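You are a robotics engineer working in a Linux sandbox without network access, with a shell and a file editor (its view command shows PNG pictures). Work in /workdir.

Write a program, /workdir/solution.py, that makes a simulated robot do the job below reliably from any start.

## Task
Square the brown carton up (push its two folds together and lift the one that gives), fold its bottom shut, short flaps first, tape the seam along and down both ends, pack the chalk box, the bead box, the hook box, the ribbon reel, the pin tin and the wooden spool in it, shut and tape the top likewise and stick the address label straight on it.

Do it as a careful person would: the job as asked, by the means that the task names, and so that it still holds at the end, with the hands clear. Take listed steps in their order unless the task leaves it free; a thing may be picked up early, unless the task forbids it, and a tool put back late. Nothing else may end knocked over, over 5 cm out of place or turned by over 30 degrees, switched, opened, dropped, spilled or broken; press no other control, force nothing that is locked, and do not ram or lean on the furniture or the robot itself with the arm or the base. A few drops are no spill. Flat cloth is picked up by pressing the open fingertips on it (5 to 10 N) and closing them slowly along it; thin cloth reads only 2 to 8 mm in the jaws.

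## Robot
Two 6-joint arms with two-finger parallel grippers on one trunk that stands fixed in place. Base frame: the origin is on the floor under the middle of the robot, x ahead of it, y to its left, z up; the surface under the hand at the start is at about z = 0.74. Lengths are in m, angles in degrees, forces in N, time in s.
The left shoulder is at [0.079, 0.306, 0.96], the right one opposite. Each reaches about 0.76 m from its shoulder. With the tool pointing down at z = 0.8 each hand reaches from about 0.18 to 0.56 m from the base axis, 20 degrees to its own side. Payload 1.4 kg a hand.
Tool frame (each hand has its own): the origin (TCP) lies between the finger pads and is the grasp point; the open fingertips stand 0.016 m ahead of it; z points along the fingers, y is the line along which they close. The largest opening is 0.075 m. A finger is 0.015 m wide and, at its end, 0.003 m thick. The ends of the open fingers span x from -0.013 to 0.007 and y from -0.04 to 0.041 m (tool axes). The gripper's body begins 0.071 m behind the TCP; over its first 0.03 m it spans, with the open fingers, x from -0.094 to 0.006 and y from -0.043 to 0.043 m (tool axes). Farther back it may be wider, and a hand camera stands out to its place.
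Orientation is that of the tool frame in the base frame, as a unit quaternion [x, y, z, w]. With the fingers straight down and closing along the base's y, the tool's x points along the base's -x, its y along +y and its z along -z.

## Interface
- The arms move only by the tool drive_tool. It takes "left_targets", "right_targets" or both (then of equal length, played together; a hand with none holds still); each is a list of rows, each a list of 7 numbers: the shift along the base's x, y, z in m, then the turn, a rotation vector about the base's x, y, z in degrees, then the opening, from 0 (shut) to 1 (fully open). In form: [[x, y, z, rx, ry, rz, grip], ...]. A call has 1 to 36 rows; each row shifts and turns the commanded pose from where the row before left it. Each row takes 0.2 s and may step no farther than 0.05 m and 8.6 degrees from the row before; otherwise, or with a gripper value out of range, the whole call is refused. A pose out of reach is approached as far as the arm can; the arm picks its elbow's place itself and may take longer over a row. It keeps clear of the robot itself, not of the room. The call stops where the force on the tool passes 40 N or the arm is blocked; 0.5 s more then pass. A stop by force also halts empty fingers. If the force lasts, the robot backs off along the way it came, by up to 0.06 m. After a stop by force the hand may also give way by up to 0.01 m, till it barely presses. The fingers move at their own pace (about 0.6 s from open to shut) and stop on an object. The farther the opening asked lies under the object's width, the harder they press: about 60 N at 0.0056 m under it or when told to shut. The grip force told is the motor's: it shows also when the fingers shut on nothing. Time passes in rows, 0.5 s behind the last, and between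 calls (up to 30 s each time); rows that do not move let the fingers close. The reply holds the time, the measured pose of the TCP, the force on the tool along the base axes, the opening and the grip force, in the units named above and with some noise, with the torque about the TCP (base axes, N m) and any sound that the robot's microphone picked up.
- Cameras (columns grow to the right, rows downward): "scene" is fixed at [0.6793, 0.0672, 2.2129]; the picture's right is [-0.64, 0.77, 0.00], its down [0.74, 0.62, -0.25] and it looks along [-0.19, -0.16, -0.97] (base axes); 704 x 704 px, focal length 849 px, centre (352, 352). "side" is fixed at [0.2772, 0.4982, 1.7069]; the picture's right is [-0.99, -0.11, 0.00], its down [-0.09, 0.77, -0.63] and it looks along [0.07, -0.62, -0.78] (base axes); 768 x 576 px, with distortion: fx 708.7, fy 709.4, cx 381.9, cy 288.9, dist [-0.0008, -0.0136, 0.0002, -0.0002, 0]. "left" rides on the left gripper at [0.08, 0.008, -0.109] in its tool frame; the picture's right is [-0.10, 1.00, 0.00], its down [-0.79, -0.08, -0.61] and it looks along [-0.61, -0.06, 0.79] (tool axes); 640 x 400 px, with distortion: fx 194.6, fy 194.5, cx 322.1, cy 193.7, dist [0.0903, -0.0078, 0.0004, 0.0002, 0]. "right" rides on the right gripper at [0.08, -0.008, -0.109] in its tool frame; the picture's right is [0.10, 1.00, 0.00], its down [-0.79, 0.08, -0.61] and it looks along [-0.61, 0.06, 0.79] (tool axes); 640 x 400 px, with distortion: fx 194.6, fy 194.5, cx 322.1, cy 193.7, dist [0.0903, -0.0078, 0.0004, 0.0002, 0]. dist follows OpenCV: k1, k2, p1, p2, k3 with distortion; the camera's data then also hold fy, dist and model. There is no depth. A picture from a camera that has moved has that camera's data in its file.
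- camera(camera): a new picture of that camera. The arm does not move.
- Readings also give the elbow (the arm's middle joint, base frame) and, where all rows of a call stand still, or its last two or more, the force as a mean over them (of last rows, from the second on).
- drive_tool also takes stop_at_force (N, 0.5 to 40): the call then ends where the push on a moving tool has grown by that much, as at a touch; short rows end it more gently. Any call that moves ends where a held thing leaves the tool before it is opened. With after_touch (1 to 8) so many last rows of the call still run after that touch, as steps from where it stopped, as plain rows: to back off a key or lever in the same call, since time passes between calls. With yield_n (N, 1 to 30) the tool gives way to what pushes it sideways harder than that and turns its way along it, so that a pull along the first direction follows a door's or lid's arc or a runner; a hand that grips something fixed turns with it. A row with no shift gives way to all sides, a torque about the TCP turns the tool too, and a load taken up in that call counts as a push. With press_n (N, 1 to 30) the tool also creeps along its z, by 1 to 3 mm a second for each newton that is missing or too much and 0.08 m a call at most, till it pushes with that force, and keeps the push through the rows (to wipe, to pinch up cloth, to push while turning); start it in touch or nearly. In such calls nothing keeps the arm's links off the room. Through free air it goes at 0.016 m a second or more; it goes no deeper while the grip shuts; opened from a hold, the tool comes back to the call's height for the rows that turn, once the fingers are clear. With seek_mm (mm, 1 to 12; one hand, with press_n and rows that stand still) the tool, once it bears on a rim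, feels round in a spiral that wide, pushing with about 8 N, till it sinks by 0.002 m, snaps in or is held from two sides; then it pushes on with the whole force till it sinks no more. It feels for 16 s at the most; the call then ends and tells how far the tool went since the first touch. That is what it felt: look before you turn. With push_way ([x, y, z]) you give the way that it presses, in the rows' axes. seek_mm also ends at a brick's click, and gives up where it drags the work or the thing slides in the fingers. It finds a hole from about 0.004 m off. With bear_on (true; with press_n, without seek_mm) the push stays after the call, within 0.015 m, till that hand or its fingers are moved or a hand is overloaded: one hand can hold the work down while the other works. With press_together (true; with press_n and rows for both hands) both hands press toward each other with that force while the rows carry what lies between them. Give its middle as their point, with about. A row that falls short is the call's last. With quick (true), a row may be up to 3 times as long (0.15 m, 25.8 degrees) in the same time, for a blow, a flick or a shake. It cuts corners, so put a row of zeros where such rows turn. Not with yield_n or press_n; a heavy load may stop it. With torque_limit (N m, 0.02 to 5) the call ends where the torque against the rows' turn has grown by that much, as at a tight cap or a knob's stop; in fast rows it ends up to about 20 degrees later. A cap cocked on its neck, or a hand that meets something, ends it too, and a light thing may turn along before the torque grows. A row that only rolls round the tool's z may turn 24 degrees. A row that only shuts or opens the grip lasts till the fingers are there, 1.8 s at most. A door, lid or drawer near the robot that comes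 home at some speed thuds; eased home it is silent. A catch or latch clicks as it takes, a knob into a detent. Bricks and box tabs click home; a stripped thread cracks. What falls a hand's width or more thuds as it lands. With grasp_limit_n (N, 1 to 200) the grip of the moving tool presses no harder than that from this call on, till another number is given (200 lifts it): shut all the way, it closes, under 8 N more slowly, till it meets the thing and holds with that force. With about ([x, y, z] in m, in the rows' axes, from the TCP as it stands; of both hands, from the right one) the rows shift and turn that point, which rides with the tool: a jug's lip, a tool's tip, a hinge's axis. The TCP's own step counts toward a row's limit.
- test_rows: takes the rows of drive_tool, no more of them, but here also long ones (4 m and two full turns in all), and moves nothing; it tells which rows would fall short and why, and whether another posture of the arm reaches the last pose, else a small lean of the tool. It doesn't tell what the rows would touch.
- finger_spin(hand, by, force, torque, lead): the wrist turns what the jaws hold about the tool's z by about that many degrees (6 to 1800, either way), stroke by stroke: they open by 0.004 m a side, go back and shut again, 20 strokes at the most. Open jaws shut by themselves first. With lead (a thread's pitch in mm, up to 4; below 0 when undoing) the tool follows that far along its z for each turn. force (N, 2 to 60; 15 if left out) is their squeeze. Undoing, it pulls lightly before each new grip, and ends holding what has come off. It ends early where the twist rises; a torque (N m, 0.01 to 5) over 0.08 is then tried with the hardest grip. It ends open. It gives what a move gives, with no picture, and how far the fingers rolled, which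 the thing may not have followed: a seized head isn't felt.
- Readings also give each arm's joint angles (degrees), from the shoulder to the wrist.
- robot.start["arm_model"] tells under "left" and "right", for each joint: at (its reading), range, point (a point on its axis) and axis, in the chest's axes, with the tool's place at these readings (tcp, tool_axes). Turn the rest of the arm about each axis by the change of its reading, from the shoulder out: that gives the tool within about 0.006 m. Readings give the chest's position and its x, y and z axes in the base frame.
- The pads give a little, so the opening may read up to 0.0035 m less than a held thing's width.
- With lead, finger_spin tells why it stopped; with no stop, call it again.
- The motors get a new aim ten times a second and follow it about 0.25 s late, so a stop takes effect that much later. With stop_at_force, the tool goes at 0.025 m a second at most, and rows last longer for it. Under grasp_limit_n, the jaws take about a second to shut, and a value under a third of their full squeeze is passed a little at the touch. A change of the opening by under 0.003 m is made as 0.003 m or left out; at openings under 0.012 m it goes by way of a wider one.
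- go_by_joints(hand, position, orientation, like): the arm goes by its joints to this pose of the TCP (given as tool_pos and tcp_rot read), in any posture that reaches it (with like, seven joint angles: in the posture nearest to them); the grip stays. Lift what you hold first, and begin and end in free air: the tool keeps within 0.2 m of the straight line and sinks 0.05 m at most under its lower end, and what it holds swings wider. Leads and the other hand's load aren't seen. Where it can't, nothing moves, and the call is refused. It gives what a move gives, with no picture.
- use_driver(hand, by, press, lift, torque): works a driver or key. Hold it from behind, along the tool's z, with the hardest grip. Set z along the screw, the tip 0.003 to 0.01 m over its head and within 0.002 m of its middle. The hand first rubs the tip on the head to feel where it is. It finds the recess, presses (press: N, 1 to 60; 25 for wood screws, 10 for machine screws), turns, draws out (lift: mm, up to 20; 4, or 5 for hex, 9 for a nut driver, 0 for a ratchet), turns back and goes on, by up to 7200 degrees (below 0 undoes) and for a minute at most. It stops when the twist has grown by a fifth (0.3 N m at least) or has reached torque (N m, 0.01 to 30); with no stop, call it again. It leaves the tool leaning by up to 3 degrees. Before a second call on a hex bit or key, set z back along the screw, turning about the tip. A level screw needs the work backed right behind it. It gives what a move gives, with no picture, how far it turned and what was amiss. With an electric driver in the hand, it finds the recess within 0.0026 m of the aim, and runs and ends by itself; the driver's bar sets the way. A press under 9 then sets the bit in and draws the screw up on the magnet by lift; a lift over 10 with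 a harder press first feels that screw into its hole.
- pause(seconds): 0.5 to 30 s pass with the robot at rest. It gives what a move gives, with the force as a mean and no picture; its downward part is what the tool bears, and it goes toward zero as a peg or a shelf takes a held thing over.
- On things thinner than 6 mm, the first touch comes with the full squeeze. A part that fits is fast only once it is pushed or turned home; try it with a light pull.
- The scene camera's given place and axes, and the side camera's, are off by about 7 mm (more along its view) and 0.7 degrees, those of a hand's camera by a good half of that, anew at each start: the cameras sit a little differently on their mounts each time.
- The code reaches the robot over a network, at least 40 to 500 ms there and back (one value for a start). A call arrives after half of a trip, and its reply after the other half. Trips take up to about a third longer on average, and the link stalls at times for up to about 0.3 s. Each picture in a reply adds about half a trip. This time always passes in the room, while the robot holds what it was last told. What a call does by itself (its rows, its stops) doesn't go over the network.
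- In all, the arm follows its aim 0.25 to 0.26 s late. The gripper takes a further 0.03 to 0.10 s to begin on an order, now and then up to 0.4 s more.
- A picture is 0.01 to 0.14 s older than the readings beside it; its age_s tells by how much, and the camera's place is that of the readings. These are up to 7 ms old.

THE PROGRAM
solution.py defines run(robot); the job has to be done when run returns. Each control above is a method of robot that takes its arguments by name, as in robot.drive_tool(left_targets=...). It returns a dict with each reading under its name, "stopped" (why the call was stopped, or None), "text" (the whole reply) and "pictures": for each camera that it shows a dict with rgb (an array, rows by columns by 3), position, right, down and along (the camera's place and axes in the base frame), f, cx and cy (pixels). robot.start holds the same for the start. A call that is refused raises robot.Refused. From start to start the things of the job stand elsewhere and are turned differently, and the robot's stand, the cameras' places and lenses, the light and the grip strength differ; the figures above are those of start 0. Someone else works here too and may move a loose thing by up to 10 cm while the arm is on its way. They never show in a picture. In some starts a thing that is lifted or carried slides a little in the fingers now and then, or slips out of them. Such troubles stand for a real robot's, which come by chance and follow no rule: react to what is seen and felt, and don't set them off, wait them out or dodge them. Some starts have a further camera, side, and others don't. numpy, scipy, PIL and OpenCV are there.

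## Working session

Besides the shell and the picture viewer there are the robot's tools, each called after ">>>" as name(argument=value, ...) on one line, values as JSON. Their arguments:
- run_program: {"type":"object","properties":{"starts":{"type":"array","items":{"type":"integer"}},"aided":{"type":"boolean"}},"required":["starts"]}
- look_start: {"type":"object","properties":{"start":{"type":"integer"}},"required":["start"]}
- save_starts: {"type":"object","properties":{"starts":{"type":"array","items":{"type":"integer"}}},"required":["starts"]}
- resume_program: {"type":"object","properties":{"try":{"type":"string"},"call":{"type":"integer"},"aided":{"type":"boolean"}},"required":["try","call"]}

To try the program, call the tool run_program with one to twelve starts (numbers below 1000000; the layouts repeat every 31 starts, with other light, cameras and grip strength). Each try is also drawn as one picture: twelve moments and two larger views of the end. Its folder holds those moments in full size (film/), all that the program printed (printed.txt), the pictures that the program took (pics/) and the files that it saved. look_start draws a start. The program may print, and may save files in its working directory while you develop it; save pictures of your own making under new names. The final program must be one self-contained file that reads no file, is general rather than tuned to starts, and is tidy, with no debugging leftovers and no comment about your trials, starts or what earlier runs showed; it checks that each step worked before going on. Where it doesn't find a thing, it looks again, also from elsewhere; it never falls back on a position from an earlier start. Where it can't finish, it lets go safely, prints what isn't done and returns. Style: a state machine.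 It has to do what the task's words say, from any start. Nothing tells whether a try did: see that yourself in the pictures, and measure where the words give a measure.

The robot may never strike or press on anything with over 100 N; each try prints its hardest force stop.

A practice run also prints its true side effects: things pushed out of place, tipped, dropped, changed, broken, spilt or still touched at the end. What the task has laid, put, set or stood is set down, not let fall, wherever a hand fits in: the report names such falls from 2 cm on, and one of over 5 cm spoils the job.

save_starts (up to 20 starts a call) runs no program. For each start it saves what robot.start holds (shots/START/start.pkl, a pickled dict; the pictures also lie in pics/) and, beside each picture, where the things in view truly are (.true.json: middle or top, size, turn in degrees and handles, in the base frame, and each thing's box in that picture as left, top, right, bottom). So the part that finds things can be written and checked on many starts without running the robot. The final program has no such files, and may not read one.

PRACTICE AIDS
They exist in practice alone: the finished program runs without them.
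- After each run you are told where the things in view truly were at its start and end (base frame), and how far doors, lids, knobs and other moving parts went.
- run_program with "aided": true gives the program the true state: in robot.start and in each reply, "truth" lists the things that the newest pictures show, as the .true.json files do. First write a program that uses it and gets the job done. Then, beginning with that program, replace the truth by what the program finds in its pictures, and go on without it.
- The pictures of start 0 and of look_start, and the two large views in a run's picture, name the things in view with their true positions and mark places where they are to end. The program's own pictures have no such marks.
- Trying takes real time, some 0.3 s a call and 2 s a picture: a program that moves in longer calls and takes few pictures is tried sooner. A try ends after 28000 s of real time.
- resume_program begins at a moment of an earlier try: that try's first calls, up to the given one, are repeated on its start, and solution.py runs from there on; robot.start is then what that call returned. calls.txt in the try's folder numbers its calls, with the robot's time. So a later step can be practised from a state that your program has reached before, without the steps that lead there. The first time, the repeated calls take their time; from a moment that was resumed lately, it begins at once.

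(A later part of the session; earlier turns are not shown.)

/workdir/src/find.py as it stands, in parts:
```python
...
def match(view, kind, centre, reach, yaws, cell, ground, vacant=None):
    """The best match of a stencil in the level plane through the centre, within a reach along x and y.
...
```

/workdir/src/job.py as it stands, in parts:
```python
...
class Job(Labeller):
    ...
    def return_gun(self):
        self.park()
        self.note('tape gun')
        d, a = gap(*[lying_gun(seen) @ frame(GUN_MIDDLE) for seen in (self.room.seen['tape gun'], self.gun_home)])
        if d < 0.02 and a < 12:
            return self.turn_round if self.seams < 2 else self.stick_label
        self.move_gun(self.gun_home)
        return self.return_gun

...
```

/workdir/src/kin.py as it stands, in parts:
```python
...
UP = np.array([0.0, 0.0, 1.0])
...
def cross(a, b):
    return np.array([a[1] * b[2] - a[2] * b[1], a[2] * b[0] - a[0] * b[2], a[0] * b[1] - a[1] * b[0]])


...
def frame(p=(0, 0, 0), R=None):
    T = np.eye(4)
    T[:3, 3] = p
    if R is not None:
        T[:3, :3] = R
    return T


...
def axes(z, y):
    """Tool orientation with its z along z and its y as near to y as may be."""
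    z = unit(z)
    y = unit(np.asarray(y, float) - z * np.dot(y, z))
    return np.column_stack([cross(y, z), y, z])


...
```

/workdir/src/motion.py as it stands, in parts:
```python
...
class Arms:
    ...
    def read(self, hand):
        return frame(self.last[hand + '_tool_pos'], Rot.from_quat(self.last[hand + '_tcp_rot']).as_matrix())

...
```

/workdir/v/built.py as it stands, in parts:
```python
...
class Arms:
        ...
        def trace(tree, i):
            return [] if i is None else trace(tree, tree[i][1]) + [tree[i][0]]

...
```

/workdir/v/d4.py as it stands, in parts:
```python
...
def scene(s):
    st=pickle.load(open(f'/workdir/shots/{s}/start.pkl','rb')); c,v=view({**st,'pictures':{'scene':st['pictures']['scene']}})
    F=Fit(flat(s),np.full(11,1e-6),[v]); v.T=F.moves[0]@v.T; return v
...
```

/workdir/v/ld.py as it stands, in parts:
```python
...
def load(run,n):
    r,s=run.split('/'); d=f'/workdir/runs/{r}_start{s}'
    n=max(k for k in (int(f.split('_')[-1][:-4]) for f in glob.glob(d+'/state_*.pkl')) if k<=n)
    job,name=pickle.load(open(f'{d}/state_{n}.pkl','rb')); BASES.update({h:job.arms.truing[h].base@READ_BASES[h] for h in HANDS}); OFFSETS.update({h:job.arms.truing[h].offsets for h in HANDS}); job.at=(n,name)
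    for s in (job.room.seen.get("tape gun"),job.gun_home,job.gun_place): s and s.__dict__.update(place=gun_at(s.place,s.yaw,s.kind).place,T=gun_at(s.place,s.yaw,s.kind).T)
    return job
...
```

```bash
cd /workdir; grep -h rips runs/111_*/trace.txt runs/108_*/trace.txt | sort | uniq -c | sort -rn; cat v/firstend.py; python3 v/firstend.py 'runs/111_*' | cut -c1-250 | head -40
```

```text
     17     rips [3] [3] [7] [3]
     15     rips [3] [3] [8] [3]
      5     rips [3] [2] [8] [3]
      3     rips [3] [3] [8] [2]
      3     rips [3] [3] [7] [2]
      3     rips [3] [3] [6] [3]
      3     rips [3] [2] [7] [3]
      1     rips [3] [3] [7] [1]
      1     rips [3] [3] [6] [2]
      1     rips [3] [2] [9] [3]
      1     rips [1, 3] [2] [8] [3]
      1     rips [1, 1, 3] [3] [7] [0]
import sys,glob,re,numpy as np
R=[]
for d in sorted(glob.glob('runs/10[1-9]_*')+glob.glob('runs/11[0-9]_*')):
    try: L=open(d+'/trace.txt').read().split('\n')
    except: continue
    out=[]
    for l in L:
        m=re.match(r'\s+roll \[(.*?)\] \[(.*?)\] (-?\d+) \[(.*)\]',l)
        if m:
            c=np.array(m[1].split(),float); g=np.array(m[2].split(),float)
            s=m[4].replace("'rip'",'R').replace("'snap'",'S').replace(', ','')
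            if c[0]>0.12 and c[3]<-2: out.append('%.0fN:%.0f,%.0f,%.0f,%s%s'%(-c[3],g[0]*1e3-127,g[1]*1e3,g[2]*1e3,m[3],s)); z=g[2] if len(out)==1 else z
            elif out and abs(c[0]-0.096)<1e-4: R.append((z,d[5:].replace('_start','/')+' '+' '.join(out)+' top %.0f%s'%(g[2]*1e3,s))); out=[]
R.sort()
for i,(z,l) in enumerate(R):
    if i<4 or i>len(R)-5 or 'S' in l or l.count('R')!=4: print(l)
111/103 6N:6,0,-54,88R 6N:5,1,-44,88R 6N:5,0,-32,88 6N:6,-0,-16,88R top 6R
111/103 6N:3,-0,-53,89R 6N:4,2,-44,88R 6N:3,2,-32,88 6N:3,2,-15,89R top 7R
110/88 6N:3,1,-52,88R 6N:3,2,-44,88 6N:3,2,-32,88R 6N:2,1,-16,88R top 11R
108/88 6N:5,3,-52,87RSRSR 6N:5,2,-43,87 6N:5,3,-30,87R 6N:4,2,-12,87R top 12R
111/106 6N:7,-8,-51,88R 6N:7,-8,-38,88R 6N:7,-9,-27,88 6N:7,-9,-10,88R top 10
107/78 6N:2,2,-51,88RSRSR 6N:2,3,-42,88 6N:2,3,-31,88R 6N:2,4,-14,88R top 14R
111/102 6N:3,-0,-50,88R 6N:3,-0,-43,88SR 6N:3,-0,-30,88R 6N:3,-1,-13,88R top 18R
111/106 6N:7,-8,-50,88R 6N:7,-8,-39,88R 6N:7,-8,-26,88R 6N:7,-8,-10,88 top 9
108/88 6N:3,-5,-50,88 6N:4,-6,-40,88R 6N:3,-6,-25,88 6N:3,-7,-10,88R top 13R
111/109 6N:4,-3,-50,87R 6N:4,-2,-39,87R 6N:4,-2,-28,87 6N:-1,4,-3,88R top 9
111/120 6N:6,-2,-50,88R 6N:6,-2,-41,88R 6N:6,-1,-30,88 6N:5,2,-8,88R top 9
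107/79 6N:4,-3,-49,88R 6N:4,-2,-41,88R 6N:4,-2,-29,88 6N:4,-1,-11,88R top 8
101/42 6N:7,-4,-49,87 6N:6,-6,-38,87 6N:6,-6,-27,87 6N:7,-8,-12,87 top 19
107/69 6N:3,-5,-49,88R 6N:2,-3,-39,88 6N:3,-3,-29,88R 6N:1,-2,-11,88 top 5
111/112 6N:4,-2,-49,88R 6N:4,0,-39,88R 6N:4,0,-26,88 6N:3,0,-9,88R top 10
111/106 6N:7,-8,-48,88R 6N:7,-8,-40,88R 6N:8,-8,-26,88R 6N:8,-8,-10,88 top 9
111/120 6N:6,-6,-48,87R 6N:7,-6,-40,87R 6N:7,-6,-27,87 6N:6,-6,-12,87R top 11
111/106 6N:7,-6,-48,88R 6N:7,-5,-37,88R 6N:7,-5,-26,88 6N:7,-5,-10,88R top 12
111/115 6N:5,-2,-47,87 6N:5,-2,-39,88R 6N:4,-1,-28,87 6N:5,0,-12,87R top 11R
109/84 6N:7,-4,-47,87R 6N:6,-4,-37,87R 6N:6,-5,-27,87 6N:6,-5,-10,87R top 11R
111/115 6N:6,-4,-46,87R 6N:6,-4,-35,87R 6N:6,-4,-24,87 6N:6,-5,-9,87R top 13R
107/64 6N:2,-6,-46,88R 6N:2,-7,-37,88R 6N:2,-6,-24,88 6N:2,-6,-8,88R top 16R
101/37 6N:8,-3,-44,87R 6N:8,-2,-34,88 6N:8,-2,-22,87R 6N:-0,4,1,89R top 10
```

```bash
cd /workdir; for s in 119 130 136 135; do echo == $s; cat runs/112_start$s/printed.txt; done; head -5 runs/112_start119/calls.txt; cat src/harness.py
```

```text
== 119
Trouble in fetch: the fingers missed the chalk box
Trouble in fetch: the chalk box is not where it was seen
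Trouble in tape: the tape does not run along the whole seam and down both ends
Trouble in tape: the tape does not run along the whole seam and down both ends
Done.
== 130
Trouble in fetch: stopped in row 6 (left hand): the held thing left the tool; the commanded pose is now the measured one
Trouble in fetch: stopped in row 1 (left hand): the held thing left the tool; the commanded pose is now the measured one
Trouble in tape: the tape does not run along the whole seam and down both ends
Trouble in tape: the tape does not run along the whole seam and down both ends
Done.
== 136
Trouble in tape: the tape has not taken hold
Trouble in fetch: the fingers missed the chalk box
Trouble in fetch: the bead box is not where it was seen
Trouble in tape: stopped in row 29 (right hand): the held thing left the tool; the commanded pose is now the measured one
Trouble in take_gun: the tape gun is not where it was seen
Trouble in take_gun: the tape gun is not where it was seen
Trouble in take_gun: the tape gun is not where it was seen
Done.
== 135
Trouble in fetch: the fingers missed the chalk box
Trouble in fetch: the chalk box is not where it was seen
Trouble in take_gun: stopped in row 7 (right hand): the held thing left the tool; the commanded pose is now the measured one
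Done.
1 1.1 s pause
2 3.4 s drive_tool
3 5.8 s drive_tool
4 6.0 s camera
5 12.4 s drive_tool
"""dev harness: counts calls, checkpoints, logs fits against the truth"""
import sys,pickle,time,traceback,builtins,os,resource
sys.path.insert(0,'/workdir/src')
import job as J, vision, find
from job import *
np.set_printoptions(suppress=True,linewidth=200)
class Spy:
    def __init__(s,robot,n=0): s.r=robot; s.n=n; s.start=robot.start; s.Refused=robot.Refused; s.truth={}; s.fresh={}; s.t=0; s.pics=0
    def __getattr__(s,k):
        if k.startswith('__') or k=='r': raise AttributeError(k)
        def call(**kw):
            r=getattr(s.r,k)(**kw); s.n+=1; s.t=r.get('time_s',s.t)
            if k=='camera':
                s.pics+=1; new={t['name'].replace('brown carton','C'):t for t in r.get('truth') or []}; s.truth.update(new); s.fresh.update(new); s.lastpic=(s.pics,kw['camera'])
                r['pictures'][kw['camera']]['id']=s.pics
            else:
                pickle.dump((s.n,k,kw,{a:b for a,b in r.items() if a not in('pictures','truth','text')}),open('calls.pkl','ab'))
                s.fresh={}; f=sys._getframe(1); w=[]
                while f and len(w)<12: w.append('%s:%d'%(f.f_code.co_name,f.f_lineno)) if 'job' in f.f_code.co_filename else None; f=f.f_back
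                extra=[l for l in r['text'].split('\n') if not l.startswith(('left_','right_','time','chest')) and 'joints allow' not in l]
                open('log.txt','a').write('%d t%.0f %s %s %s\n'%(s.n,s.t,'<'.join(w[:2]),' '.join('%s%d %s F%s w%.4f'%(h[0].upper(),len(kw[h+'_targets']),r[h+'_tool_pos'],r[h+'_force'],r[h+'_grip_width']) for h in HANDS if h+'_targets' in kw),' '.join(extra)[:200]))
            return r
        return call
    def __reduce__(s): return (int,())
def short(k): return k[2:].replace(' flap','').replace(' bottom','B').replace(' top','T').replace('front','f').replace('back','b').replace('left','l').replace('right','r')
def told(spy,C=None):
    t=spy.fresh; o=[]
    if 'C' in t:
        c=t['C']; o.append('%s y%s t%s'%(np.round((C.T[:3,3]+(WIDTH*C.g+BOARD/2*C.f if C.sealed else -BOARD/2*C.f)-c['centre'])*1000).astype(int) if C else c['centre'],c.get('yaw'),c.get('tilt')))
    w=[x['now'] if 'back' not in k else 180-x['now'] for k,x in t.items() if 'wall' in k and 'now' in x]
    if w: o.append('sk%.0f'%w[0])
    o+=['%s%.0f'%(short(k),x['now']) for k,x in sorted(t.items()) if 'flap' in k and abs(x['now'])>0.9]
    return ' '.join(o)
def main(robot,resume=None,state=None,stop=None):
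    real=builtins.print
    def quiet(*a,**k):
        t=' '.join(map(str,a)); open('trace.txt','a').write(t+'\n')
        if t.startswith(('Trouble','Done','Not done','While','CRASH')): real(('@%d '%SPY.n+t.replace('Trouble in ',''))[:700 if t[0]=='C' else 110])
        if t.startswith('END'): real(t[:40])
    builtins.print=quiet
    if resume:
        run,n=resume.split('/'); import glob
        job,name=pickle.load(open(glob.glob(f'/workdir/runs/{run}*/state_{n}.pkl')[0],'rb')); spy=Spy(robot,int(n)); job.arms.robot=job.eyes.robot=spy; BASES.update({h:job.arms.truing[h].base@READ_BASES[h] for h in HANDS}); OFFSETS.update({h:job.arms.truing[h].offsets for h in HANDS})
    else: spy=Spy(robot); job=Job(spy); name='survey'
    builtins.SPY=spy
    for k,v in dict(slippery=[],packed=[],held=None,label=None,labelled=False,guesses=[],seams=1,relays=0).items(): job.__dict__.setdefault(k,v)
    job.__dict__.setdefault('fallen',set()); job.__dict__.setdefault('bumps',[]); job.__dict__.setdefault('least',0.5); job.__dict__.setdefault('slips',0)
    if isinstance(job.packed,list): job.packed={n:slot_blocks(n,SLOTS[n]) for n in job.packed}
    for n,s in [*job.room.seen.items(),('tape gun',job.gun_home)]: s and s.__dict__.setdefault('kind',n)
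    job.troubles=(Trouble,robot.Refused)
    for s in (job.room.seen.get('tape gun'),job.gun_home,job.gun_place): s and s.__dict__.update(place=gun_at(s.place,s.yaw,s.kind).place,T=gun_at(s.place,s.yaw,s.kind).T)
    builtins.BLAME=lambda: print('   at call',spy.n,'<'.join('%s:%d'%(f.name,f.lineno) for f in traceback.extract_tb(sys.exc_info()[2])[:0:-1]))
    class Done(BaseException): pass
    def check(job,st):
        tr=job.troubles; job.troubles=None; pickle.dump((job,st.__name__),open('state_%d.pkl'%spy.n,'wb')); job.troubles=tr; print('==',st.__name__,'call',spy.n,'t%.0f'%spy.t,'cpu%.0f'%time.process_time())
        if stop and stop(job,st.__name__): raise Done
    builtins.CHECKPOINT=check
    def peek(job,cam='scene'):
        spy.camera(camera=cam); g=spy.fresh.get('red tape gun'); x=''
        if g and job.hold is not None:
            G=job.arms.pose('right')@inv(job.hold); x='gun err(uvw) %s y%s t%s | est y%.0f t%.0f'%(np.round((apply(inv(G),g['centre'])-(.0937,.0165,0))*1000).astype(int),g.get('yaw'),g.get('tilt'),azimuth(G[:3,0]),math.degrees(math.acos(G[2,2])))
        print('  peek@%d'%spy.n,told(spy,job.carton),x)
    builtins.PEEK=peek
    vi=View.__init__
    def vinit(s,p): vi(s,p); s.id=p.get('id')
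    View.__init__=vinit
    fi=Fit.__init__
    def finit(s,shape,spread,views,*a):
        fi(s,shape,spread,views,*a); C=s.shape
        pickle.dump((spy.n,shape,spread,[(v.id,v.T,v.hidden,v.spread,v.pivot) for v in views],C,s.moves,dict(spy.fresh)),open('fits.pkl','ab'))
        if spread[0]>1e-5: print('  fit@%d %s (%.3f %.3f %.0f) sk%.0f %s sup%.2f n%d |'%(spy.n,''.join(v.camera[0] for v in views),*C.middle[:2],C.yaw,C.skew,' '.join('%s%.0f'%kv for kv in C.flaps.items() if abs(kv[1])>0.9),s.support,s.found),told(spy,C))
    Fit.__init__=finit
    import job1
    cal=job1.calibrate
    def cal2(S,m): r=cal(S,m); print('  cal',np.round(r[2]).astype(int),np.round(twist(r[1],m),3)); return r
    job1.calibrate=cal2
    se=find.search
    def search2(view,name,*a,**k):
        S=se(view,name,*a,**k); base=next((n for n in ITEMS if name.startswith(n)),name); t=spy.truth.get({'label':'address label','stuck label':'address label','hanging label':'address label','tape gun':'red tape gun'}.get(name,base))
        e=t and np.round((S.place-(vec(*t['centre'])+(rz(t['yaw'])@vec(-.0937,-.0165,0) if name=='tape gun' else 0)))[:2]*1000).astype(int)
        pickle.dump((spy.n,name,a[:4],k,(view.id,view.T,view.hidden,view.spread,view.pivot),S,t),open('finds.pkl','ab'))
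        if name!=base and S.score<0.55: pass
        elif S.score<0.7 and name!='rod block' or view.camera!='scene' or (t and np.abs(e).max()>5 and name!='rod block'): print('  see@%d'%spy.n,name,view.camera,'%.2f'%S.score,e,t and STENCILS[name].period and round(wrap(S.yaw-t['yaw'],STENCILS[name].period)))
        return S
    for m in list(sys.modules.values()):
        if getattr(m,'search',None) is se: m.search=search2
    try: job.run(getattr(job,state or name) if not callable(state) else type(job.run)(state,job))
    except Done: pass
    except Exception:
        print('CRASH',''.join(traceback.format_exc().splitlines(True)[-7:]))
    for c in ('scene','left','right'): spy.camera(camera=c)
    print('END call',spy.n,'t%.0f'%spy.t,'cpu%.0f'%time.process_time(),'mem%d'%(resource.getrusage(0).ru_maxrss/1024),told(spy))
```

```bash
cd /workdir; grep -n rips runs/111_*/trace.txt | grep -v start106 | cut -c1-120; cat tools/pic.py; cat tools/ends.py; python3 - <<'E'
import pickle,sys
sys.path.insert(0,'src')
import job
f=open('runs/111_start96/fits.pkl','rb'); names={}
while 1:
    try: r=pickle.load(f)
    except EOFError: break
    names.update(r[-1])
for k,v in names.items(): print(k,{a:b for a,b in v.items() if a not in('name','box')})
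E
```

```text
runs/111_start101/trace.txt:154:    rips [3] [3] [6] [2]
runs/111_start101/trace.txt:365:    rips [3] [3] [7] [1]
runs/111_start101/trace.txt:408:    rips [3] [3] [7] [3]
runs/111_start102/trace.txt:136:    rips [3] [3] [8] [3]
runs/111_start102/trace.txt:329:    rips [1, 3] [2] [8] [3]
runs/111_start103/trace.txt:131:    rips [3] [3] [7] [3]
runs/111_start103/trace.txt:322:    rips [3] [2] [8] [3]
runs/111_start103/trace.txt:362:    rips [3] [2] [9] [3]
runs/111_start109/trace.txt:150:    rips [3] [3] [8] [2]
runs/111_start109/trace.txt:341:    rips [3] [2] [8] [3]
runs/111_start112/trace.txt:147:    rips [3] [3] [7] [3]
runs/111_start112/trace.txt:342:    rips [3] [3] [8] [3]
runs/111_start115/trace.txt:237:    rips [3] [3] [7] [3]
runs/111_start115/trace.txt:491:    rips [3] [3] [8] [3]
runs/111_start120/trace.txt:220:    rips [3] [3] [7] [2]
runs/111_start120/trace.txt:401:    rips [3] [2] [7] [3]
runs/111_start122/trace.txt:178:    rips [3] [3] [7] [3]
runs/111_start122/trace.txt:405:    rips [3] [3] [7] [3]
runs/111_start96/trace.txt:136:    rips [3] [3] [7] [3]
runs/111_start96/trace.txt:177:    rips [3] [3] [8] [3]
runs/111_start96/trace.txt:392:    rips [3] [3] [8] [3]
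runs/111_start98/trace.txt:128:    rips [3] [3] [7] [3]
runs/111_start98/trace.txt:310:    rips [3] [3] [6] [3]
"""pic.py RUN/START CALL... -> paths of the pictures taken at (or last before) these calls"""
import sys,glob
def pic(run,call):
    d='/workdir/runs/%s_start%s'%tuple(run.split('/'))
    P=[p for p in sorted(glob.glob(d+'/pics/*.png'),key=lambda p:int(p.split('/')[-1].split('_')[0])) if '/000_' not in p]
    C=[int(l.split()[0]) for l in open(d+'/calls.txt') if 'camera' in l and l[0].isdigit()]
    C=C[len(C)-len(P):]
    return [p for p,c in zip(P,C) if c<=call][-1]
if __name__=='__main__': print(*[pic(sys.argv[1],int(c)) for c in sys.argv[2:]])
"""ends.py RUN starts... : the last scene/left/right triple of each try"""
import sys,glob
from PIL import Image,ImageDraw
run=sys.argv[1]; S=sys.argv[2:]
W=Image.new('RGB',(1600,(len(S)+1)//2*250))
for i,s in enumerate(S):
    P=sorted(glob.glob(f'/workdir/runs/{run}_start{s}/pics/*.png'),key=lambda p:int(p.split('/')[-1].split('_')[0]))
    k=max(j for j in range(len(P)-2) if 'scene' in P[j] and 'left' in P[j+1] and 'right' in P[j+2])
    for j in (1,2):
        im=Image.open(P[k+j]).convert('RGB').crop((120,20,520,270)); ImageDraw.Draw(im).text((3,3),s,fill='yellow'); W.paste(im,(i%2*800+(j-1)*400,i//2*250))
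W.save('/workdir/v/a.png')
C {'centre': [0.537, -0.166, 0.792], 'size': [0.22, 0.101, 0.004], 'yaw': -52.0, 'tilt': 90, 'foot_top_z': [0.742, 0.843]}
chalk box {'centre': [0.544, -0.237, 0.759], 'size': [0.056, 0.044, 0.024], 'yaw': -60.0, 'tilt': 0, 'foot_top_z': [0.747, 0.771]}
C inside {'top': [0.477, -0.214, 0.748], 'size': [0.208, 0.138], 'yaw': -52.0}
bead box {'centre': [0.507, -0.186, 0.76], 'size': [0.05, 0.036, 0.034], 'yaw': -57.0, 'tilt': 0, 'foot_top_z': [0.743, 0.777]}
hook box {'centre': [0.467, -0.141, 0.757], 'size': [0.058, 0.038, 0.02], 'yaw': -47.0, 'tilt': 0, 'foot_top_z': [0.747, 0.767]}
ribbon reel {'centre': [0.429, -0.185, 0.761], 'size': [0.052, 0.052, 0.028], 'yaw': 110.0, 'tilt': 0, 'foot_top_z': [0.747, 0.775]}
pin tin {'centre': [0.49, -0.268, 0.76], 'size': [0.046, 0.046, 0.026], 'yaw': 128.0, 'tilt': 0, 'foot_top_z': [0.747, 0.773]}
wooden spool {'centre': [0.46, -0.233, 0.764], 'size': [0.036, 0.036, 0.041], 'yaw': -82.0, 'tilt': 0, 'foot_top_z': [0.743, 0.784]}
address label {'centre': [0.455, -0.233, 0.845], 'size': [0.076, 0.114, 0.0], 'yaw': -143.0, 'tilt': 0, 'foot_top_z': [0.844, 0.846]}
spool rod {'centre': [0.534, 0.363, 0.794], 'size': [0.008, 0.008, 0.098], 'yaw': -91.0, 'tilt': 0, 'foot_top_z': [0.745, 0.843]}
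cone holder {'centre': [0.361, 0.542, 0.757], 'size': [0.029, 0.027, 0.034], 'yaw': -91.0, 'tilt': 0, 'foot_top_z': [0.74, 0.774]}
C left bottom flap {'centre': [0.433, -0.157, 0.745], 'handles': [[0.434, -0.195, 0.745]], 'moves': 'turns', 'axis': [-0.76, -0.64, 0.0], 'pivot': [0.409, -0.128, 0.746], 'now': 89.7, 'shut_open': [90.0, 0.0]}
C front bottom flap {'centre': [0.506, -0.193, 0.742], 'handles': [[0.461, -0.183, 0.742]], 'moves': 'turns', 'axis': [-0.61, 0.79, 0.0], 'pivot': [0.536, -0.17, 0.742], 'now': 90.0, 'shut_open': [90.0, 0.0]}
C left wall {'centre': [0.409, -0.128, 0.792], 'moves': 'turns', 'axis': [0.0, 0.0, -1.0], 'pivot': [0.352, -0.177, 0.792], 'now': 88.2, 'shut_open': [90.0, 0.0]}
C back bottom flap {'centre': [0.449, -0.241, 0.742], 'handles': [[0.495, -0.251, 0.742]], 'moves': 'turns', 'axis': [0.62, -0.79, 0.0], 'pivot': [0.419, -0.265, 0.742], 'now': 90.0, 'shut_open': [90.0, 0.0]}
C right bottom flap {'centre': [0.454, -0.29, 0.745], 'handles': [[0.469, -0.255, 0.745]], 'moves': 'turns', 'axis': [0.97, 0.26, 0.0], 'pivot': [0.464, -0.327, 0.746], 'now': 89.7, 'shut_open': [90.0, 0.0]}
C left top flap {'centre': [0.433, -0.157, 0.839], 'handles': [[0.452, -0.18, 0.839]], 'moves': 'turns', 'axis': [0.76, 0.64, 0.0], 'pivot': [0.409, -0.128, 0.839], 'now': 90.0, 'shut_open': [90.0, 0.0]}
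C back wall {'centre': [0.419, -0.265, 0.792], 'moves': 'turns', 'axis': [0.0, 0.0, -1.0], 'pivot': [0.489, -0.35, 0.792], 'now': 91.8, 'shut_open': [90.0, 0.0]}
C front top flap {'centre': [0.507, -0.19, 0.843], 'handles': [[0.484, -0.208, 0.843]], 'moves': 'turns', 'axis': [0.62, -0.78, 0.0], 'pivot': [0.537, -0.166, 0.843], 'now': 90.3, 'shut_open': [90.0, 0.0]}
label feeder {'centre': [0.677, 0.179, 0.777], 'size': [0.12, 0.118, 0.075], 'yaw': -91.0, 'tilt': 0, 'foot_top_z': [0.74, 0.815]}
C back top flap {'centre': [0.449, -0.241, 0.843], 'handles': [[0.472, -0.223, 0.843]], 'moves': 'turns', 'axis': [-0.62, 0.78, 0.0], 'pivot': [0.419, -0.265, 0.843], 'now': 90.2, 'shut_open': [90.0, 0.0]}
red tape gun {'centre': [0.601, -0.374, 0.933], 'size': [0.307, 0.125, 0.058], 'yaw': -92.0, 'tilt': 89, 'foot_top_z': [0.777, 1.088], 'handles': [[0.591, -0.357, 1.026]]}
C right wall {'centre': [0.547, -0.303, 0.792], 'moves': 'turns', 'axis': [0.0, 0.0, -1.0], 'pivot': [0.604, -0.254, 0.792], 'now': 88.2, 'shut_open': [90.0, 0.0]}
C right top flap {'centre': [0.523, -0.274, 0.839], 'handles': [[0.504, -0.251, 0.839]], 'moves': 'turns', 'axis': [-0.76, -0.64, 0.0], 'pivot': [0.547, -0.303, 0.839], 'now': 90.0, 'shut_open': [90.0, 0.0]}
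```

```bash
cd /workdir; cat > v/tops.py <<'E'
import sys,glob,pickle,json,numpy as np,cv2
sys.path.insert(0,'src')
import job
from job import *
from PIL import Image,ImageDraw
tiles=[]
for r in sys.argv[1:]:
    d='runs/%s_start%s'%tuple(r.split('/'))
    S=sorted(glob.glob(d+'/state_*.pkl'),key=lambda p:int(p.split('_')[-1][:-4]))
    for p in S:
        j,name=pickle.load(open(p,'rb'))
        if name=='stick_label': break
    n=int(p.split('_')[-1][:-4]); C=j.carton
    P=[p for p in sorted(glob.glob(d+'/pics/*.png'),key=lambda p:int(p.split('/')[-1].split('_')[0])) if '/000_' not in p]
    K=[int(l.split()[0]) for l in open(d+'/calls.txt') if 'camera' in l and l[0].isdigit()]
    K=K[len(K)-len(P):]
    pic=[p for p,c in zip(P,K) if c<=n and 'scene' in p][-1]
    st=pickle.load(open(glob.glob(d+'/fits.pkl')[0],'rb'))
    f=open(d+'/fits.pkl','rb'); T=None
    while 1:
        try: q=pickle.load(f)
        except EOFError: break
        for v in q[3]:
            if v[1][2,3]>1.9: T=v[1]
    js=pic.replace('.png','.json')
    cam=json.load(open(glob.glob(d+'/pics/*scene.json')[0]))
    F=cam.get('f') or cam.get('fx')
    a,b=np.meshgrid(np.linspace(-.15,.15,600),np.linspace(.1,-.1,400))
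    X=C.top+a[...,None]*C.e+b[...,None]*np.cross(UP,C.e)
    Y=(X-T[:3,3])@T[:3,:3]
    u=(Y[...,0]/Y[...,2]*F+cam['cx']).astype('f4'); v=(Y[...,1]/Y[...,2]*F+cam['cy']).astype('f4')
    im=Image.fromarray(cv2.remap(np.array(Image.open(pic).convert('RGB')),u,v,cv2.INTER_CUBIC)); ImageDraw.Draw(im).text((3,3),r,fill='yellow'); tiles.append(im)
W=Image.new('RGB',(1200,400*((len(tiles)+1)//2)))
for i,t in enumerate(tiles): W.paste(t,(i%2*600,i//2*400))
W.save('v/a.png')
E
python3 v/tops.py 111/98 111/120 111/112 111/122
```

```text
Traceback (most recent call last):
  File "/workdir/v/tops.py", line 30, in <module>
    Y=(X-T[:3,3])@T[:3,:3]
         ~^^^^^^
TypeError: 'NoneType' object is not subscriptable
```

View /workdir/v/a.png

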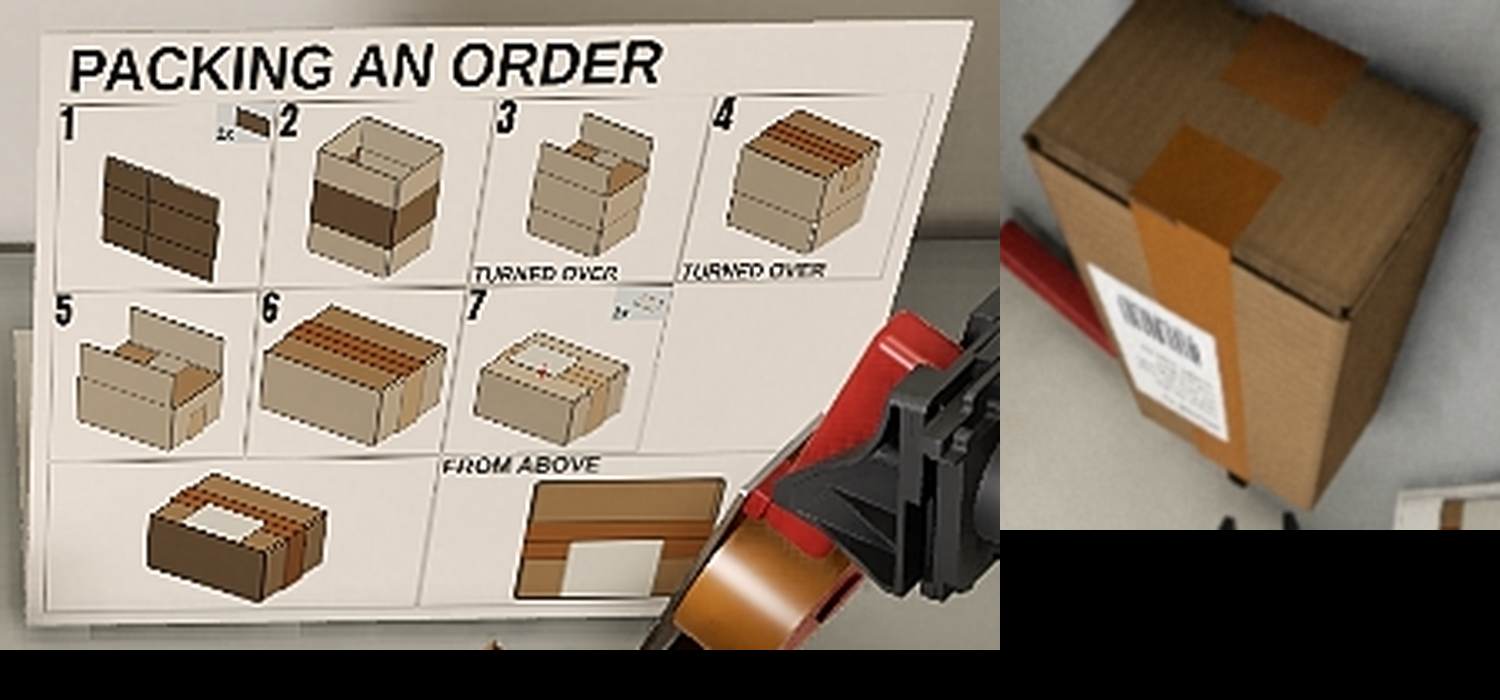

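```bash
cd /workdir; sed -n 1,60p src/vision.py; cat src/eyes.py | sed -n 1,90p
```

```text
from carton import *


# ---------------------------------------------------------------- pictures

def ramp(x, low, high):
    return np.clip((x - low) / (high - low), 0.0, 1.0)


class View:
    """A picture, its camera's lens and pose, and its colours with the cast taken out."""

    def __init__(self, picture):
        R = axes(picture['along'], picture['down'])
        self.T = frame(picture['position'], R)
        self.focal = vec(picture['f'], picture.get('fy', picture['f']))
        self.centre = vec(picture['cx'], picture['cy']) - 0.5
        self.dist = np.array(picture.get('dist', np.zeros(5)), float)
        self.size = vec(*picture['rgb'].shape[1::-1])
        self.log = np.log(cv2.GaussianBlur(picture['rgb'].astype(np.float32), (0, 0), 0.7) + 8)
        r, g, b = cv2.split(self.log)
        self.light, warm, green = (r + g + b) / 3, r - b, g - (r + b) / 2
        plain = (self.light > np.median(self.light) - 0.2) & (np.abs(warm - 0.12) < 0.33) & (np.abs(green) < 0.12)
        if plain.sum() < 500:
            self.warm, self.green, self.level = warm - 0.1, green, 5.0
        else:
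            self.warm, self.green = warm - np.percentile(warm[plain], 30), green - np.median(green[plain])
            self.level = float(np.median(self.light[plain]))
        self.light = self.light - self.level
        self.hidden = np.zeros((0, 4))
        self.spread = np.full(6, 1e-6)
        self.pivot = self.T[:3, 3]

    def pixels(self, P, T=None):
        d = apply(inv(self.T if T is None else T), P)
        z = np.maximum(d[..., 2], 1e-3)
        x, y = d[..., 0] / z, d[..., 1] / z
        k1, k2, p1, p2, k3 = self.dist
        r2 = np.minimum(x * x + y * y, 5.0)
        f = 1 + r2 * (k1 + r2 * (k2 + r2 * k3))
        uv = np.stack([x * f + 2 * p1 * x * y + p2 * (r2 + 2 * x * x), y * f + p1 * (r2 + 2 * y * y) + 2 * p2 * x * y], -1)
        return uv * self.focal + self.centre

    def rays(self, uv):
        xy = cv2.undistortPoints(((np.asarray(uv, float) - self.centre) / self.focal).reshape(-1, 1, 2), np.eye(3), self.dist)
        d = np.column_stack([xy[:, 0], np.ones(len(xy))]) @ self.T[:3, :3].T
        return d / np.linalg.norm(d, axis=1, keepdims=True)

    def shows(self, P, border=2):
        """Which of the points lie in the picture and not behind the robot."""
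        uv = self.pixels(P)
        ok = ((uv > border) & (uv < self.size - 1 - border)).all(axis=-1)
        d, c = P - self.T[:3, 3], self.hidden[:, :3] - self.T[:3, 3]
        far = np.linalg.norm(d, axis=1, keepdims=True)
        along = d / far @ c.T
        behind = ((c * c).sum(axis=1) - along ** 2 < self.hidden[:, 3] ** 2) & (along > 0) & (along < far)
        return ok & ~behind.any(axis=1)

    @staticmethod
    def read(image, uv):
from motion import *


# ---------------------------------------------------------------- looking

EYE = vec(0.08, 0, -0.109)


def looking(target, az, dip, distance, roll):
    """A tool pose from which the hand's camera sees a point clear of the fingers."""
    R = pointing(az, dip, roll) @ ry(14)
    return frame(target - distance * heading(az, dip) - R @ EYE, R)


def vantages(hand, target, distances=(0.38, 0.32, 0.45)):
    """Poses for looking at a point, the handiest first."""
    az, s = azimuth(target - arm_base(hand)), SIDE[hand]
    options = variants((20, 45, 0, 70, -25), (45, 32, 60, 75), distances, (0, 45, -45, 90, -90))
    return (looking(target, az - s * swing, dip, distance, s * roll) for swing, dip, distance, roll in options)


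class Eyes:
    """Takes pictures and places them in the true frame."""

    def __init__(self, robot, arms):
        self.robot, self.arms = robot, arms
        self.mount, self.scene_move, self.scene_eye, self.doubt = {}, np.eye(4), None, 6.0

    def look(self, camera, at_load=False):
        view = View(self.robot.camera(camera=camera)['pictures'][camera])
        view.camera, view.given = camera, view.T
        view.reads = {h: self.arms.read(h) for h in HANDS}
        view.shapes = {h: hand_balls(self.arms.width(h)) if at_load else self.arms.shape(h) for h in HANDS}
        if camera in HANDS:
            self.mount.setdefault(camera, inv(view.reads[camera]) @ view.T)
            view.reads[camera] = view.T @ inv(self.mount[camera])
            view.shapes[camera] = hand_balls(self.arms.width(camera))[:-4]
        return self.place(view)

    def place(self, view):
        tools = {h: self.arms.truing[h].true(view.reads[h]) for h in HANDS}
        view.hidden = np.vstack([arm_balls(h, reach(h, tools[h]), view.shapes[h]) for h in HANDS])
        if view.camera in HANDS:
            view.tool = tools[view.camera]
            view.T = view.tool @ self.arms.truing[view.camera].mount @ self.mount[view.camera]
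            view.pivot, view.spread = view.tool[:3, 3], self.doubt * vec(0.003, 0.003, 0.003, 0.6, 0.6, 0.6)
        else:
            view.T = self.scene_move @ view.given
            view.pivot, view.spread = vec(0.45, -0.2, TABLE), vec(0.002, 0.002, 0.004, 0.3, 0.3, 0.25)
            self.scene_eye = view.T[:3, 3]
        return view

    def unblocked(self, hand, T, target, radius):
        """By how many millimetres an arm in this pose keeps out of the scene camera's view of a ball."""
        balls = arm_balls(hand, reach(hand, T), hand_balls(0))
        return 1000 * (np.linalg.norm(np.cross(balls[:, :3] - target, unit(self.scene_eye - target)), axis=1) - balls[:, 3] - radius).min()

    def watch(self, hand, target, radius, blocks, skip=0, **options):
        """Takes a hand to where both it and the scene camera see a ball; skip leaves out the handiest poses."""
        beside = self.arms.balls(other(hand))

        def margins(T):
            yield comfort({hand: T}, 0.03, blocks)
            balls = arm_balls(hand, reach(hand, T), hand_balls(0.03))
            yield 1000 * min(room_gap(balls, blocks) - 0.025, arms_gap(balls, beside) - 0.05)
            yield 12 + 0.05 * self.unblocked(hand, T, target, radius)

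        poses = (T for T in itertools.islice(vantages(hand, target, **options), skip, None) if spare(hand, ik(hand, T)) > 0)
        margin, T = best(poses, margins, 12)
        if margin < 2:
            return False
        d, a = gap(T, self.arms.cmd[hand])
        if d > 0.03 or a > 6:
            self.arms.travel(hand, T, blocks)
        return True


def roughly(view, C):
    """The carton moved and turned on the table to where the view is brownest."""
    grid = np.array([(x, y, 0) for x in (-0.9, 0, 0.9) for y in (-0.8, 0.8)])
    P = np.vstack([apply(b.T, grid * b.half) for b in C.blocks()])
    shifts = np.array([(x, y, 0) for x in np.arange(-12, 13) * 0.0125 for y in np.arange(-12, 13) * 0.0125])
    brown, found = view.brown(), []
    for yaw in range(-40, 41, 8):
        M = about(C.middle, rz(yaw))
        Q = apply(M, P) + shifts[:, None]
        score = np.where(view.shows(Q.reshape(-1, 3)).reshape(Q.shape[:2]), view.read(brown, view.pixels(Q)), 0.6).mean(axis=1)
        score -= 0.1 * np.linalg.norm(shifts, axis=1) + 0.0003 * abs(yaw)
        found.append((score.max(), shifted(M, shifts[score.argmax()])))
    return C.but(max(found, key=lambda f: f[0])[1] @ C.T)
```

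```bash
cd /workdir; python3 - <<'E'
s=open('v/tops.py').read()
a=s.index("    st=pickle"); b=s.index("    a,b=np.mesh")
s=s[:a]+'''    cam=json.load(open(glob.glob(d+'/pics/*scene.json')[0])); 
    F=cam.get('f') or cam.get('fx'); T=j.eyes.scene_move@frame(cam['position'],axes(cam['along'],cam['down']))
'''+s[b:]
open('v/tops.py','w').write(s)
E
python3 v/tops.py 111/98 111/120 111/112 111/122 && echo ok
```

```text
ok
```

View /workdir/v/a.png

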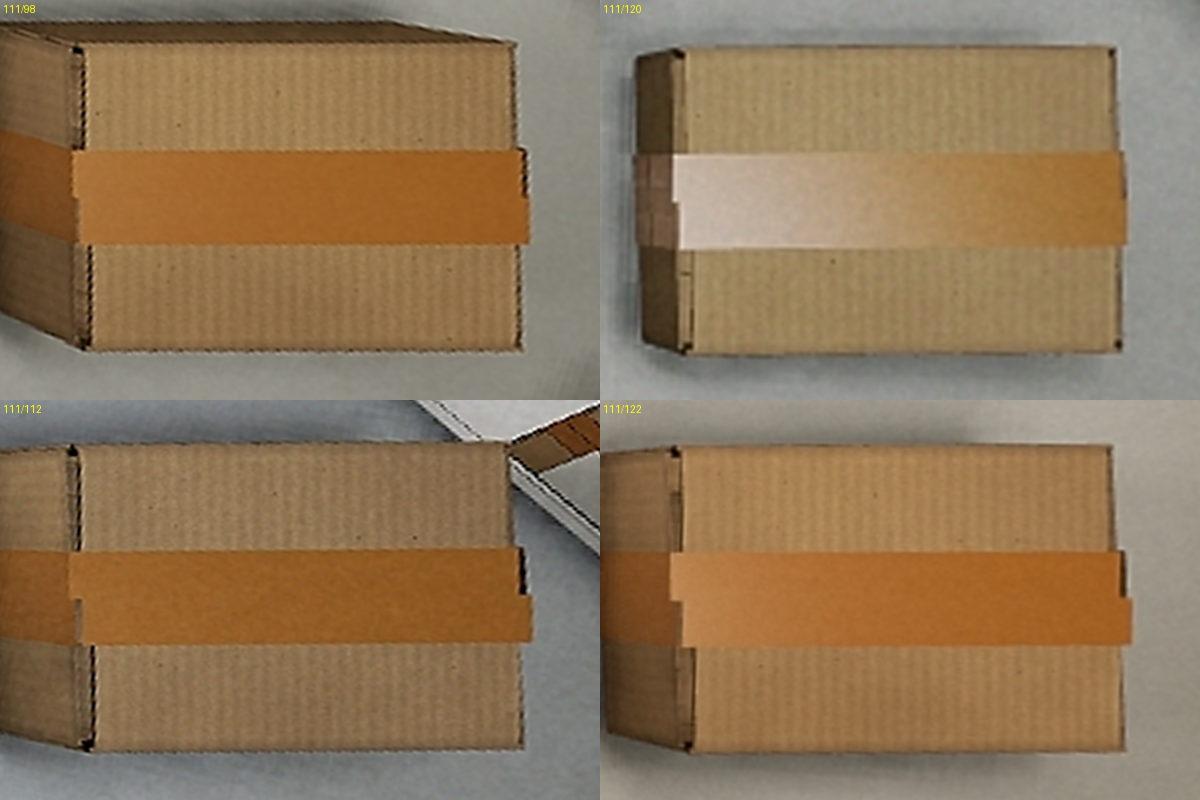

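```bash
cd /workdir; cat > v/cuts.py <<'E'
import sys,glob,re,numpy as np
for d in sorted(glob.glob(sys.argv[1])):
    try: L=open(d+'/trace.txt').read().split('\n')
    except: continue
    out=[];n=0
    for l in L:
        m=re.match(r'\s+roll \[(.*?)\] \[(.*?)\] (-?\d+) \[(.*)\]',l)
        if m:
            c=np.array(m[1].split(),float); g=np.array(m[2].split(),float)
            s=m[4].replace("'rip'",'R').replace("'snap'",'S').replace(', ','')
            if c[0]<0 and (c[1]<-0.041 or c[1]>0.04): out.append('%.0f/%d:%.0f,%.0f,%s%s'%(c[1]*1e3,c[2],g[0]*1e3+127,g[2]*1e3,m[3],s))
        if 'rips' in l:
            n+=1
            if n<4: print(d[5:].replace('_start','/'),' '.join(out),l.split('] ')[-1])
            out=[]
E
python3 v/cuts.py 'runs/111_*'; grep -n "def taping_margins" -A22 src/plan.py; grep -n "def working_gun" -B2 -A10 src/plan.py; grep -n "GUN_PARTS =" -A10 src/*.py; grep -n "^ROLLER\|ROLLER," src/*.py | head
```

```text
111/101 -42/38:3,-46,38 -54/42:5,-55,41 -54/46:7,-56,45 -54/50:6,-56,49 -54/54:5,-56,53 -54/58:3,-57,57 -54/62:1,-56,62S 50/65:-30,51,65 80/70:106,81,70 [2]
111/101 -42/38:4,-12,35 -54/42:2,-56,41 -54/46:2,-59,46 -54/50:0,-59,50S 50/65:-33,46,65 80/70:105,77,71 [1]
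111/101 -42/38:-6,-51,39R -54/42:-0,-57,42 -54/46:-1,-58,46 -54/50:-2,-59,50S 50/65:-32,48,65 80/70:103,78,71 [3]
111/102 -42/38:-1,-47,39R -54/42:2,-56,42 -54/46:3,-57,45 -54/50:2,-58,49S 50/65:-35,49,65 80/70:103,79,71 [3]
111/102 -42/38:-5,-49,39R -54/42:1,-58,42 -54/46:1,-58,46 -54/50:0,-59,50S 50/65:-33,48,65 80/70:106,78,71 [3]
111/103 -42/38:-5,-47,39R -54/42:1,-54,42 -54/46:0,-57,46 -54/50:-1,-56,50S 50/65:-34,50,65 80/70:104,79,70 [3]
111/103 -42/38:-4,-57,40R -54/42:2,-63,43 -54/46:1,-64,47 -54/50:0,-64,51S 50/65:-31,44,66 80/70:107,74,71 [3]
111/103 -42/38:-6,-56,40R -54/42:-1,-63,43 -54/46:-2,-63,47S 50/65:-30,43,66 80/70:104,76,71 [3]
111/106 -42/38:-2,-47,39R -54/42:2,-56,41 -54/46:2,-57,45 -54/50:2,-57,50S 50/65:-33,49,65 80/70:106,78,70 [3]
111/106 -42/38:-3,-47,39R -54/42:2,-56,42 -54/46:1,-59,46 -54/50:0,-59,50S 50/65:-33,48,65 80/70:104,78,71 [3]
111/106 -42/38:-3,-48,39R -54/42:1,-57,42 -54/46:1,-58,46 -54/50:0,-58,50S 50/65:-33,48,65 80/70:105,77,70 [3]
111/109 -42/38:1,-46,38 -54/42:2,-57,42 -54/46:6,-56,45 -54/50:6,-57,49 -54/54:4,-58,53 -54/58:2,-57,58S 50/65:-34,49,65 80/70:103,79,71 [2]
111/109 -42/38:-2,-49,38R -54/42:0,-57,42 -54/46:1,-61,46 -54/50:0,-60,50 -54/54:-1,-60,54S 50/65:-35,48,65 80/70:104,78,71 [3]
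111/112 -42/38:-2,-47,39R -54/42:4,-53,42 -54/46:3,-56,46 -54/50:2,-57,50S 50/65:-33,50,65 80/70:104,80,71 [3]
111/112 -42/38:-3,-50,39R -54/42:1,-58,42 -54/46:1,-61,46 -54/50:-0,-62,50S 50/65:-33,46,65 80/70:106,79,71 [3]
111/115 -42/38:-3,-45,38R -54/42:2,-55,41 -54/46:1,-55,46 -54/50:0,-55,50S 50/65:-34,52,65 80/70:106,80,70 [3]
111/115 -42/38:-5,-46,39R -54/42:0,-54,42 -54/46:-0,-56,46 -54/50:-1,-56,50 -54/54:-2,-56,54S 50/65:-32,48,65 80/70:104,79,71 [3]
111/120 -42/38:-4,-46,39 -54/42:2,-53,42 -54/46:2,-54,45 -54/50:1,-55,49S 50/65:-31,49,65 80/70:106,78,70 [2]
111/120 -42/38:-2,-50,39R -54/42:4,-56,42 -54/46:3,-58,46 -54/50:2,-59,50S 50/65:-32,48,65 80/70:107,79,71 [3]
111/122 -42/38:-3,-46,39R -54/42:2,-56,42 -54/46:1,-56,46 -54/50:0,-56,50S 50/65:-36,50,65 80/70:106,78,71 [3]
111/122 -42/38:-2,-48,39R -54/42:2,-60,42 -54/46:2,-60,46 -54/50:1,-61,50S 50/65:-33,47,65 80/70:107,75,71 [3]
111/96 -42/38:-3,-46,39R -54/42:1,-55,42 -54/46:1,-57,46 -54/50:-0,-57,50S 50/65:-34,50,65 80/70:104,80,71 [3]
111/96 -42/38:-3,-46,39R -54/42:1,-56,42 -54/46:1,-57,46 -54/50:-0,-57,50S 50/65:-33,50,65 80/70:104,79,71 [3]
111/96 -42/38:-4,-48,38R -54/42:1,-56,42 -54/46:0,-56,46 -54/50:-1,-58,50 -54/54:-2,-58,54S 50/65:-35,48,65 80/70:104,79,70 [3]
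111/98 -42/38:-4,-47,39R -54/42:-2,-56,42 -54/46:-3,-59,46 -54/50:-4,-58,50S 50/65:-36,50,65 80/70:104,78,71 [3]
111/98 -42/38:-4,-49,39R -54/42:1,-57,42 -54/46:-0,-59,46 -54/50:-1,-59,50S 50/65:-34,47,65 80/70:103,78,71 [3]
804:def taping_margins(C, blocks):
805-    for place in ((0.16, -0.06, 88), (-0.13, -0.055, 38)):
806-        yield comfort({'right': working_gun(C, *place) @ WORK_HOLD}, 0.02, blocks, gun_load(WORK_HOLD)[:-1])
807-    yield comfort({'left': paddle_pose(C, (0, 10))}, 0, blocks)
808-    yield plan_paddle(C, blocks)[0]
809-    yield plan_steady(C, blocks)[0]
810-
811-
812-def sealing_margins(C, blocks):
813-    yield from taping_margins(C, blocks)
814-    for k in 'FN':
815-        yield plan_bend(C.but(L=85, R=85, N=40 * (k == 'F')), k, BEND[k], blocks)[0] + 2
816-
817-
818-FOLDING_SPOTS = places(0.42, -0.17, (-78, -86, -70))
819-SEALING_SPOTS = places(0.475, -0.22, (-52, -57, -47, -62, -42))
820-SWINGING_SPOTS = places(0.5, -0.2, (-76, -84, -68))
821-PACKING_SPOTS = places(0.44, -0.21, (-76, -71, -81, -66))
822-WORK_ZONE = standing((0.56, -0.25), 12, (0.52, 0.4, 0.05))
446-
447-
448:def working_gun(C, along, up, slope):
449-    """The gun with its roller over the seam and its handle rising toward the left at a slope."""
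450-    c, s = cos_sin(slope)
451-    u, v = c * C.e - s * UP, s * C.e + c * UP
452-    return frame(C.top + along * C.e + up * UP, np.column_stack([u, v, cross(u, v)])) @ frame(-ROLLER)
453-
454-
455-PALM_SIDE = vec(-0.044, 0.043, -0.075)
456-
457-
458-def paddle_pose(C, option):
src/find.py:120:GUN_PARTS = [(frame((0.007, 0, 0)), box_looks((0.13, 0.0215, 0.032), RED)),
src/find.py-121-             (frame((0.128, 0.026, 0)), round_looks((0.104, 0.104, 0.05), [(0.036, RED)], [(0.036, RED)], ORANGE, ORANGE)),
src/find.py-122-             (frame((0.232, -0.035, 0)), round_looks((0.028, 0.028, 0.052), [], [], ORANGE, DARK)),
src/find.py-123-             (frame((0.197, 0, 0), rz(-62)), box_looks((0.09, 0.002, 0.048), ORANGE)),
src/find.py-124-             (frame((0.108, 0.011, -0.028)), box_looks((0.104, 0.066, 0.002), STEEL)),
src/find.py-125-             (frame((0.185, -0.005, -0.028), rz(-27)), box_looks((0.1, 0.036, 0.002), STEEL))]
src/find.py-126-# Its roll and pitch in each of the ways in which it can rest on the table, and in which it can lean on something.
src/find.py-127-GUN_RESTS = {'tape gun': (0, 0), 'tape gun on its roll': (-90, 21), 'tape gun on its roller': (90, 8), 'tape gun upside down': (-180, 0)}
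src/find.py-128-LEANING = {'leaning gun %d %d' % lie: lie for lie in itertools.product(range(-180, 180, 15), range(-72, 73, 8))}
src/find.py-129-GUN_LIES = {kind: frame(R=ry(-pitch) @ rx(roll)) for kind, (roll, pitch) in (GUN_RESTS | LEANING).items()}
src/find.py-130-
src/plan.py:300:ROLLER, ROLLER_RADIUS, GUN_MIDDLE, GUN_WEIGHT = vec(0.232, -0.035, 0), 0.014, vec(0.112, 0.01, 0), 3.7
```

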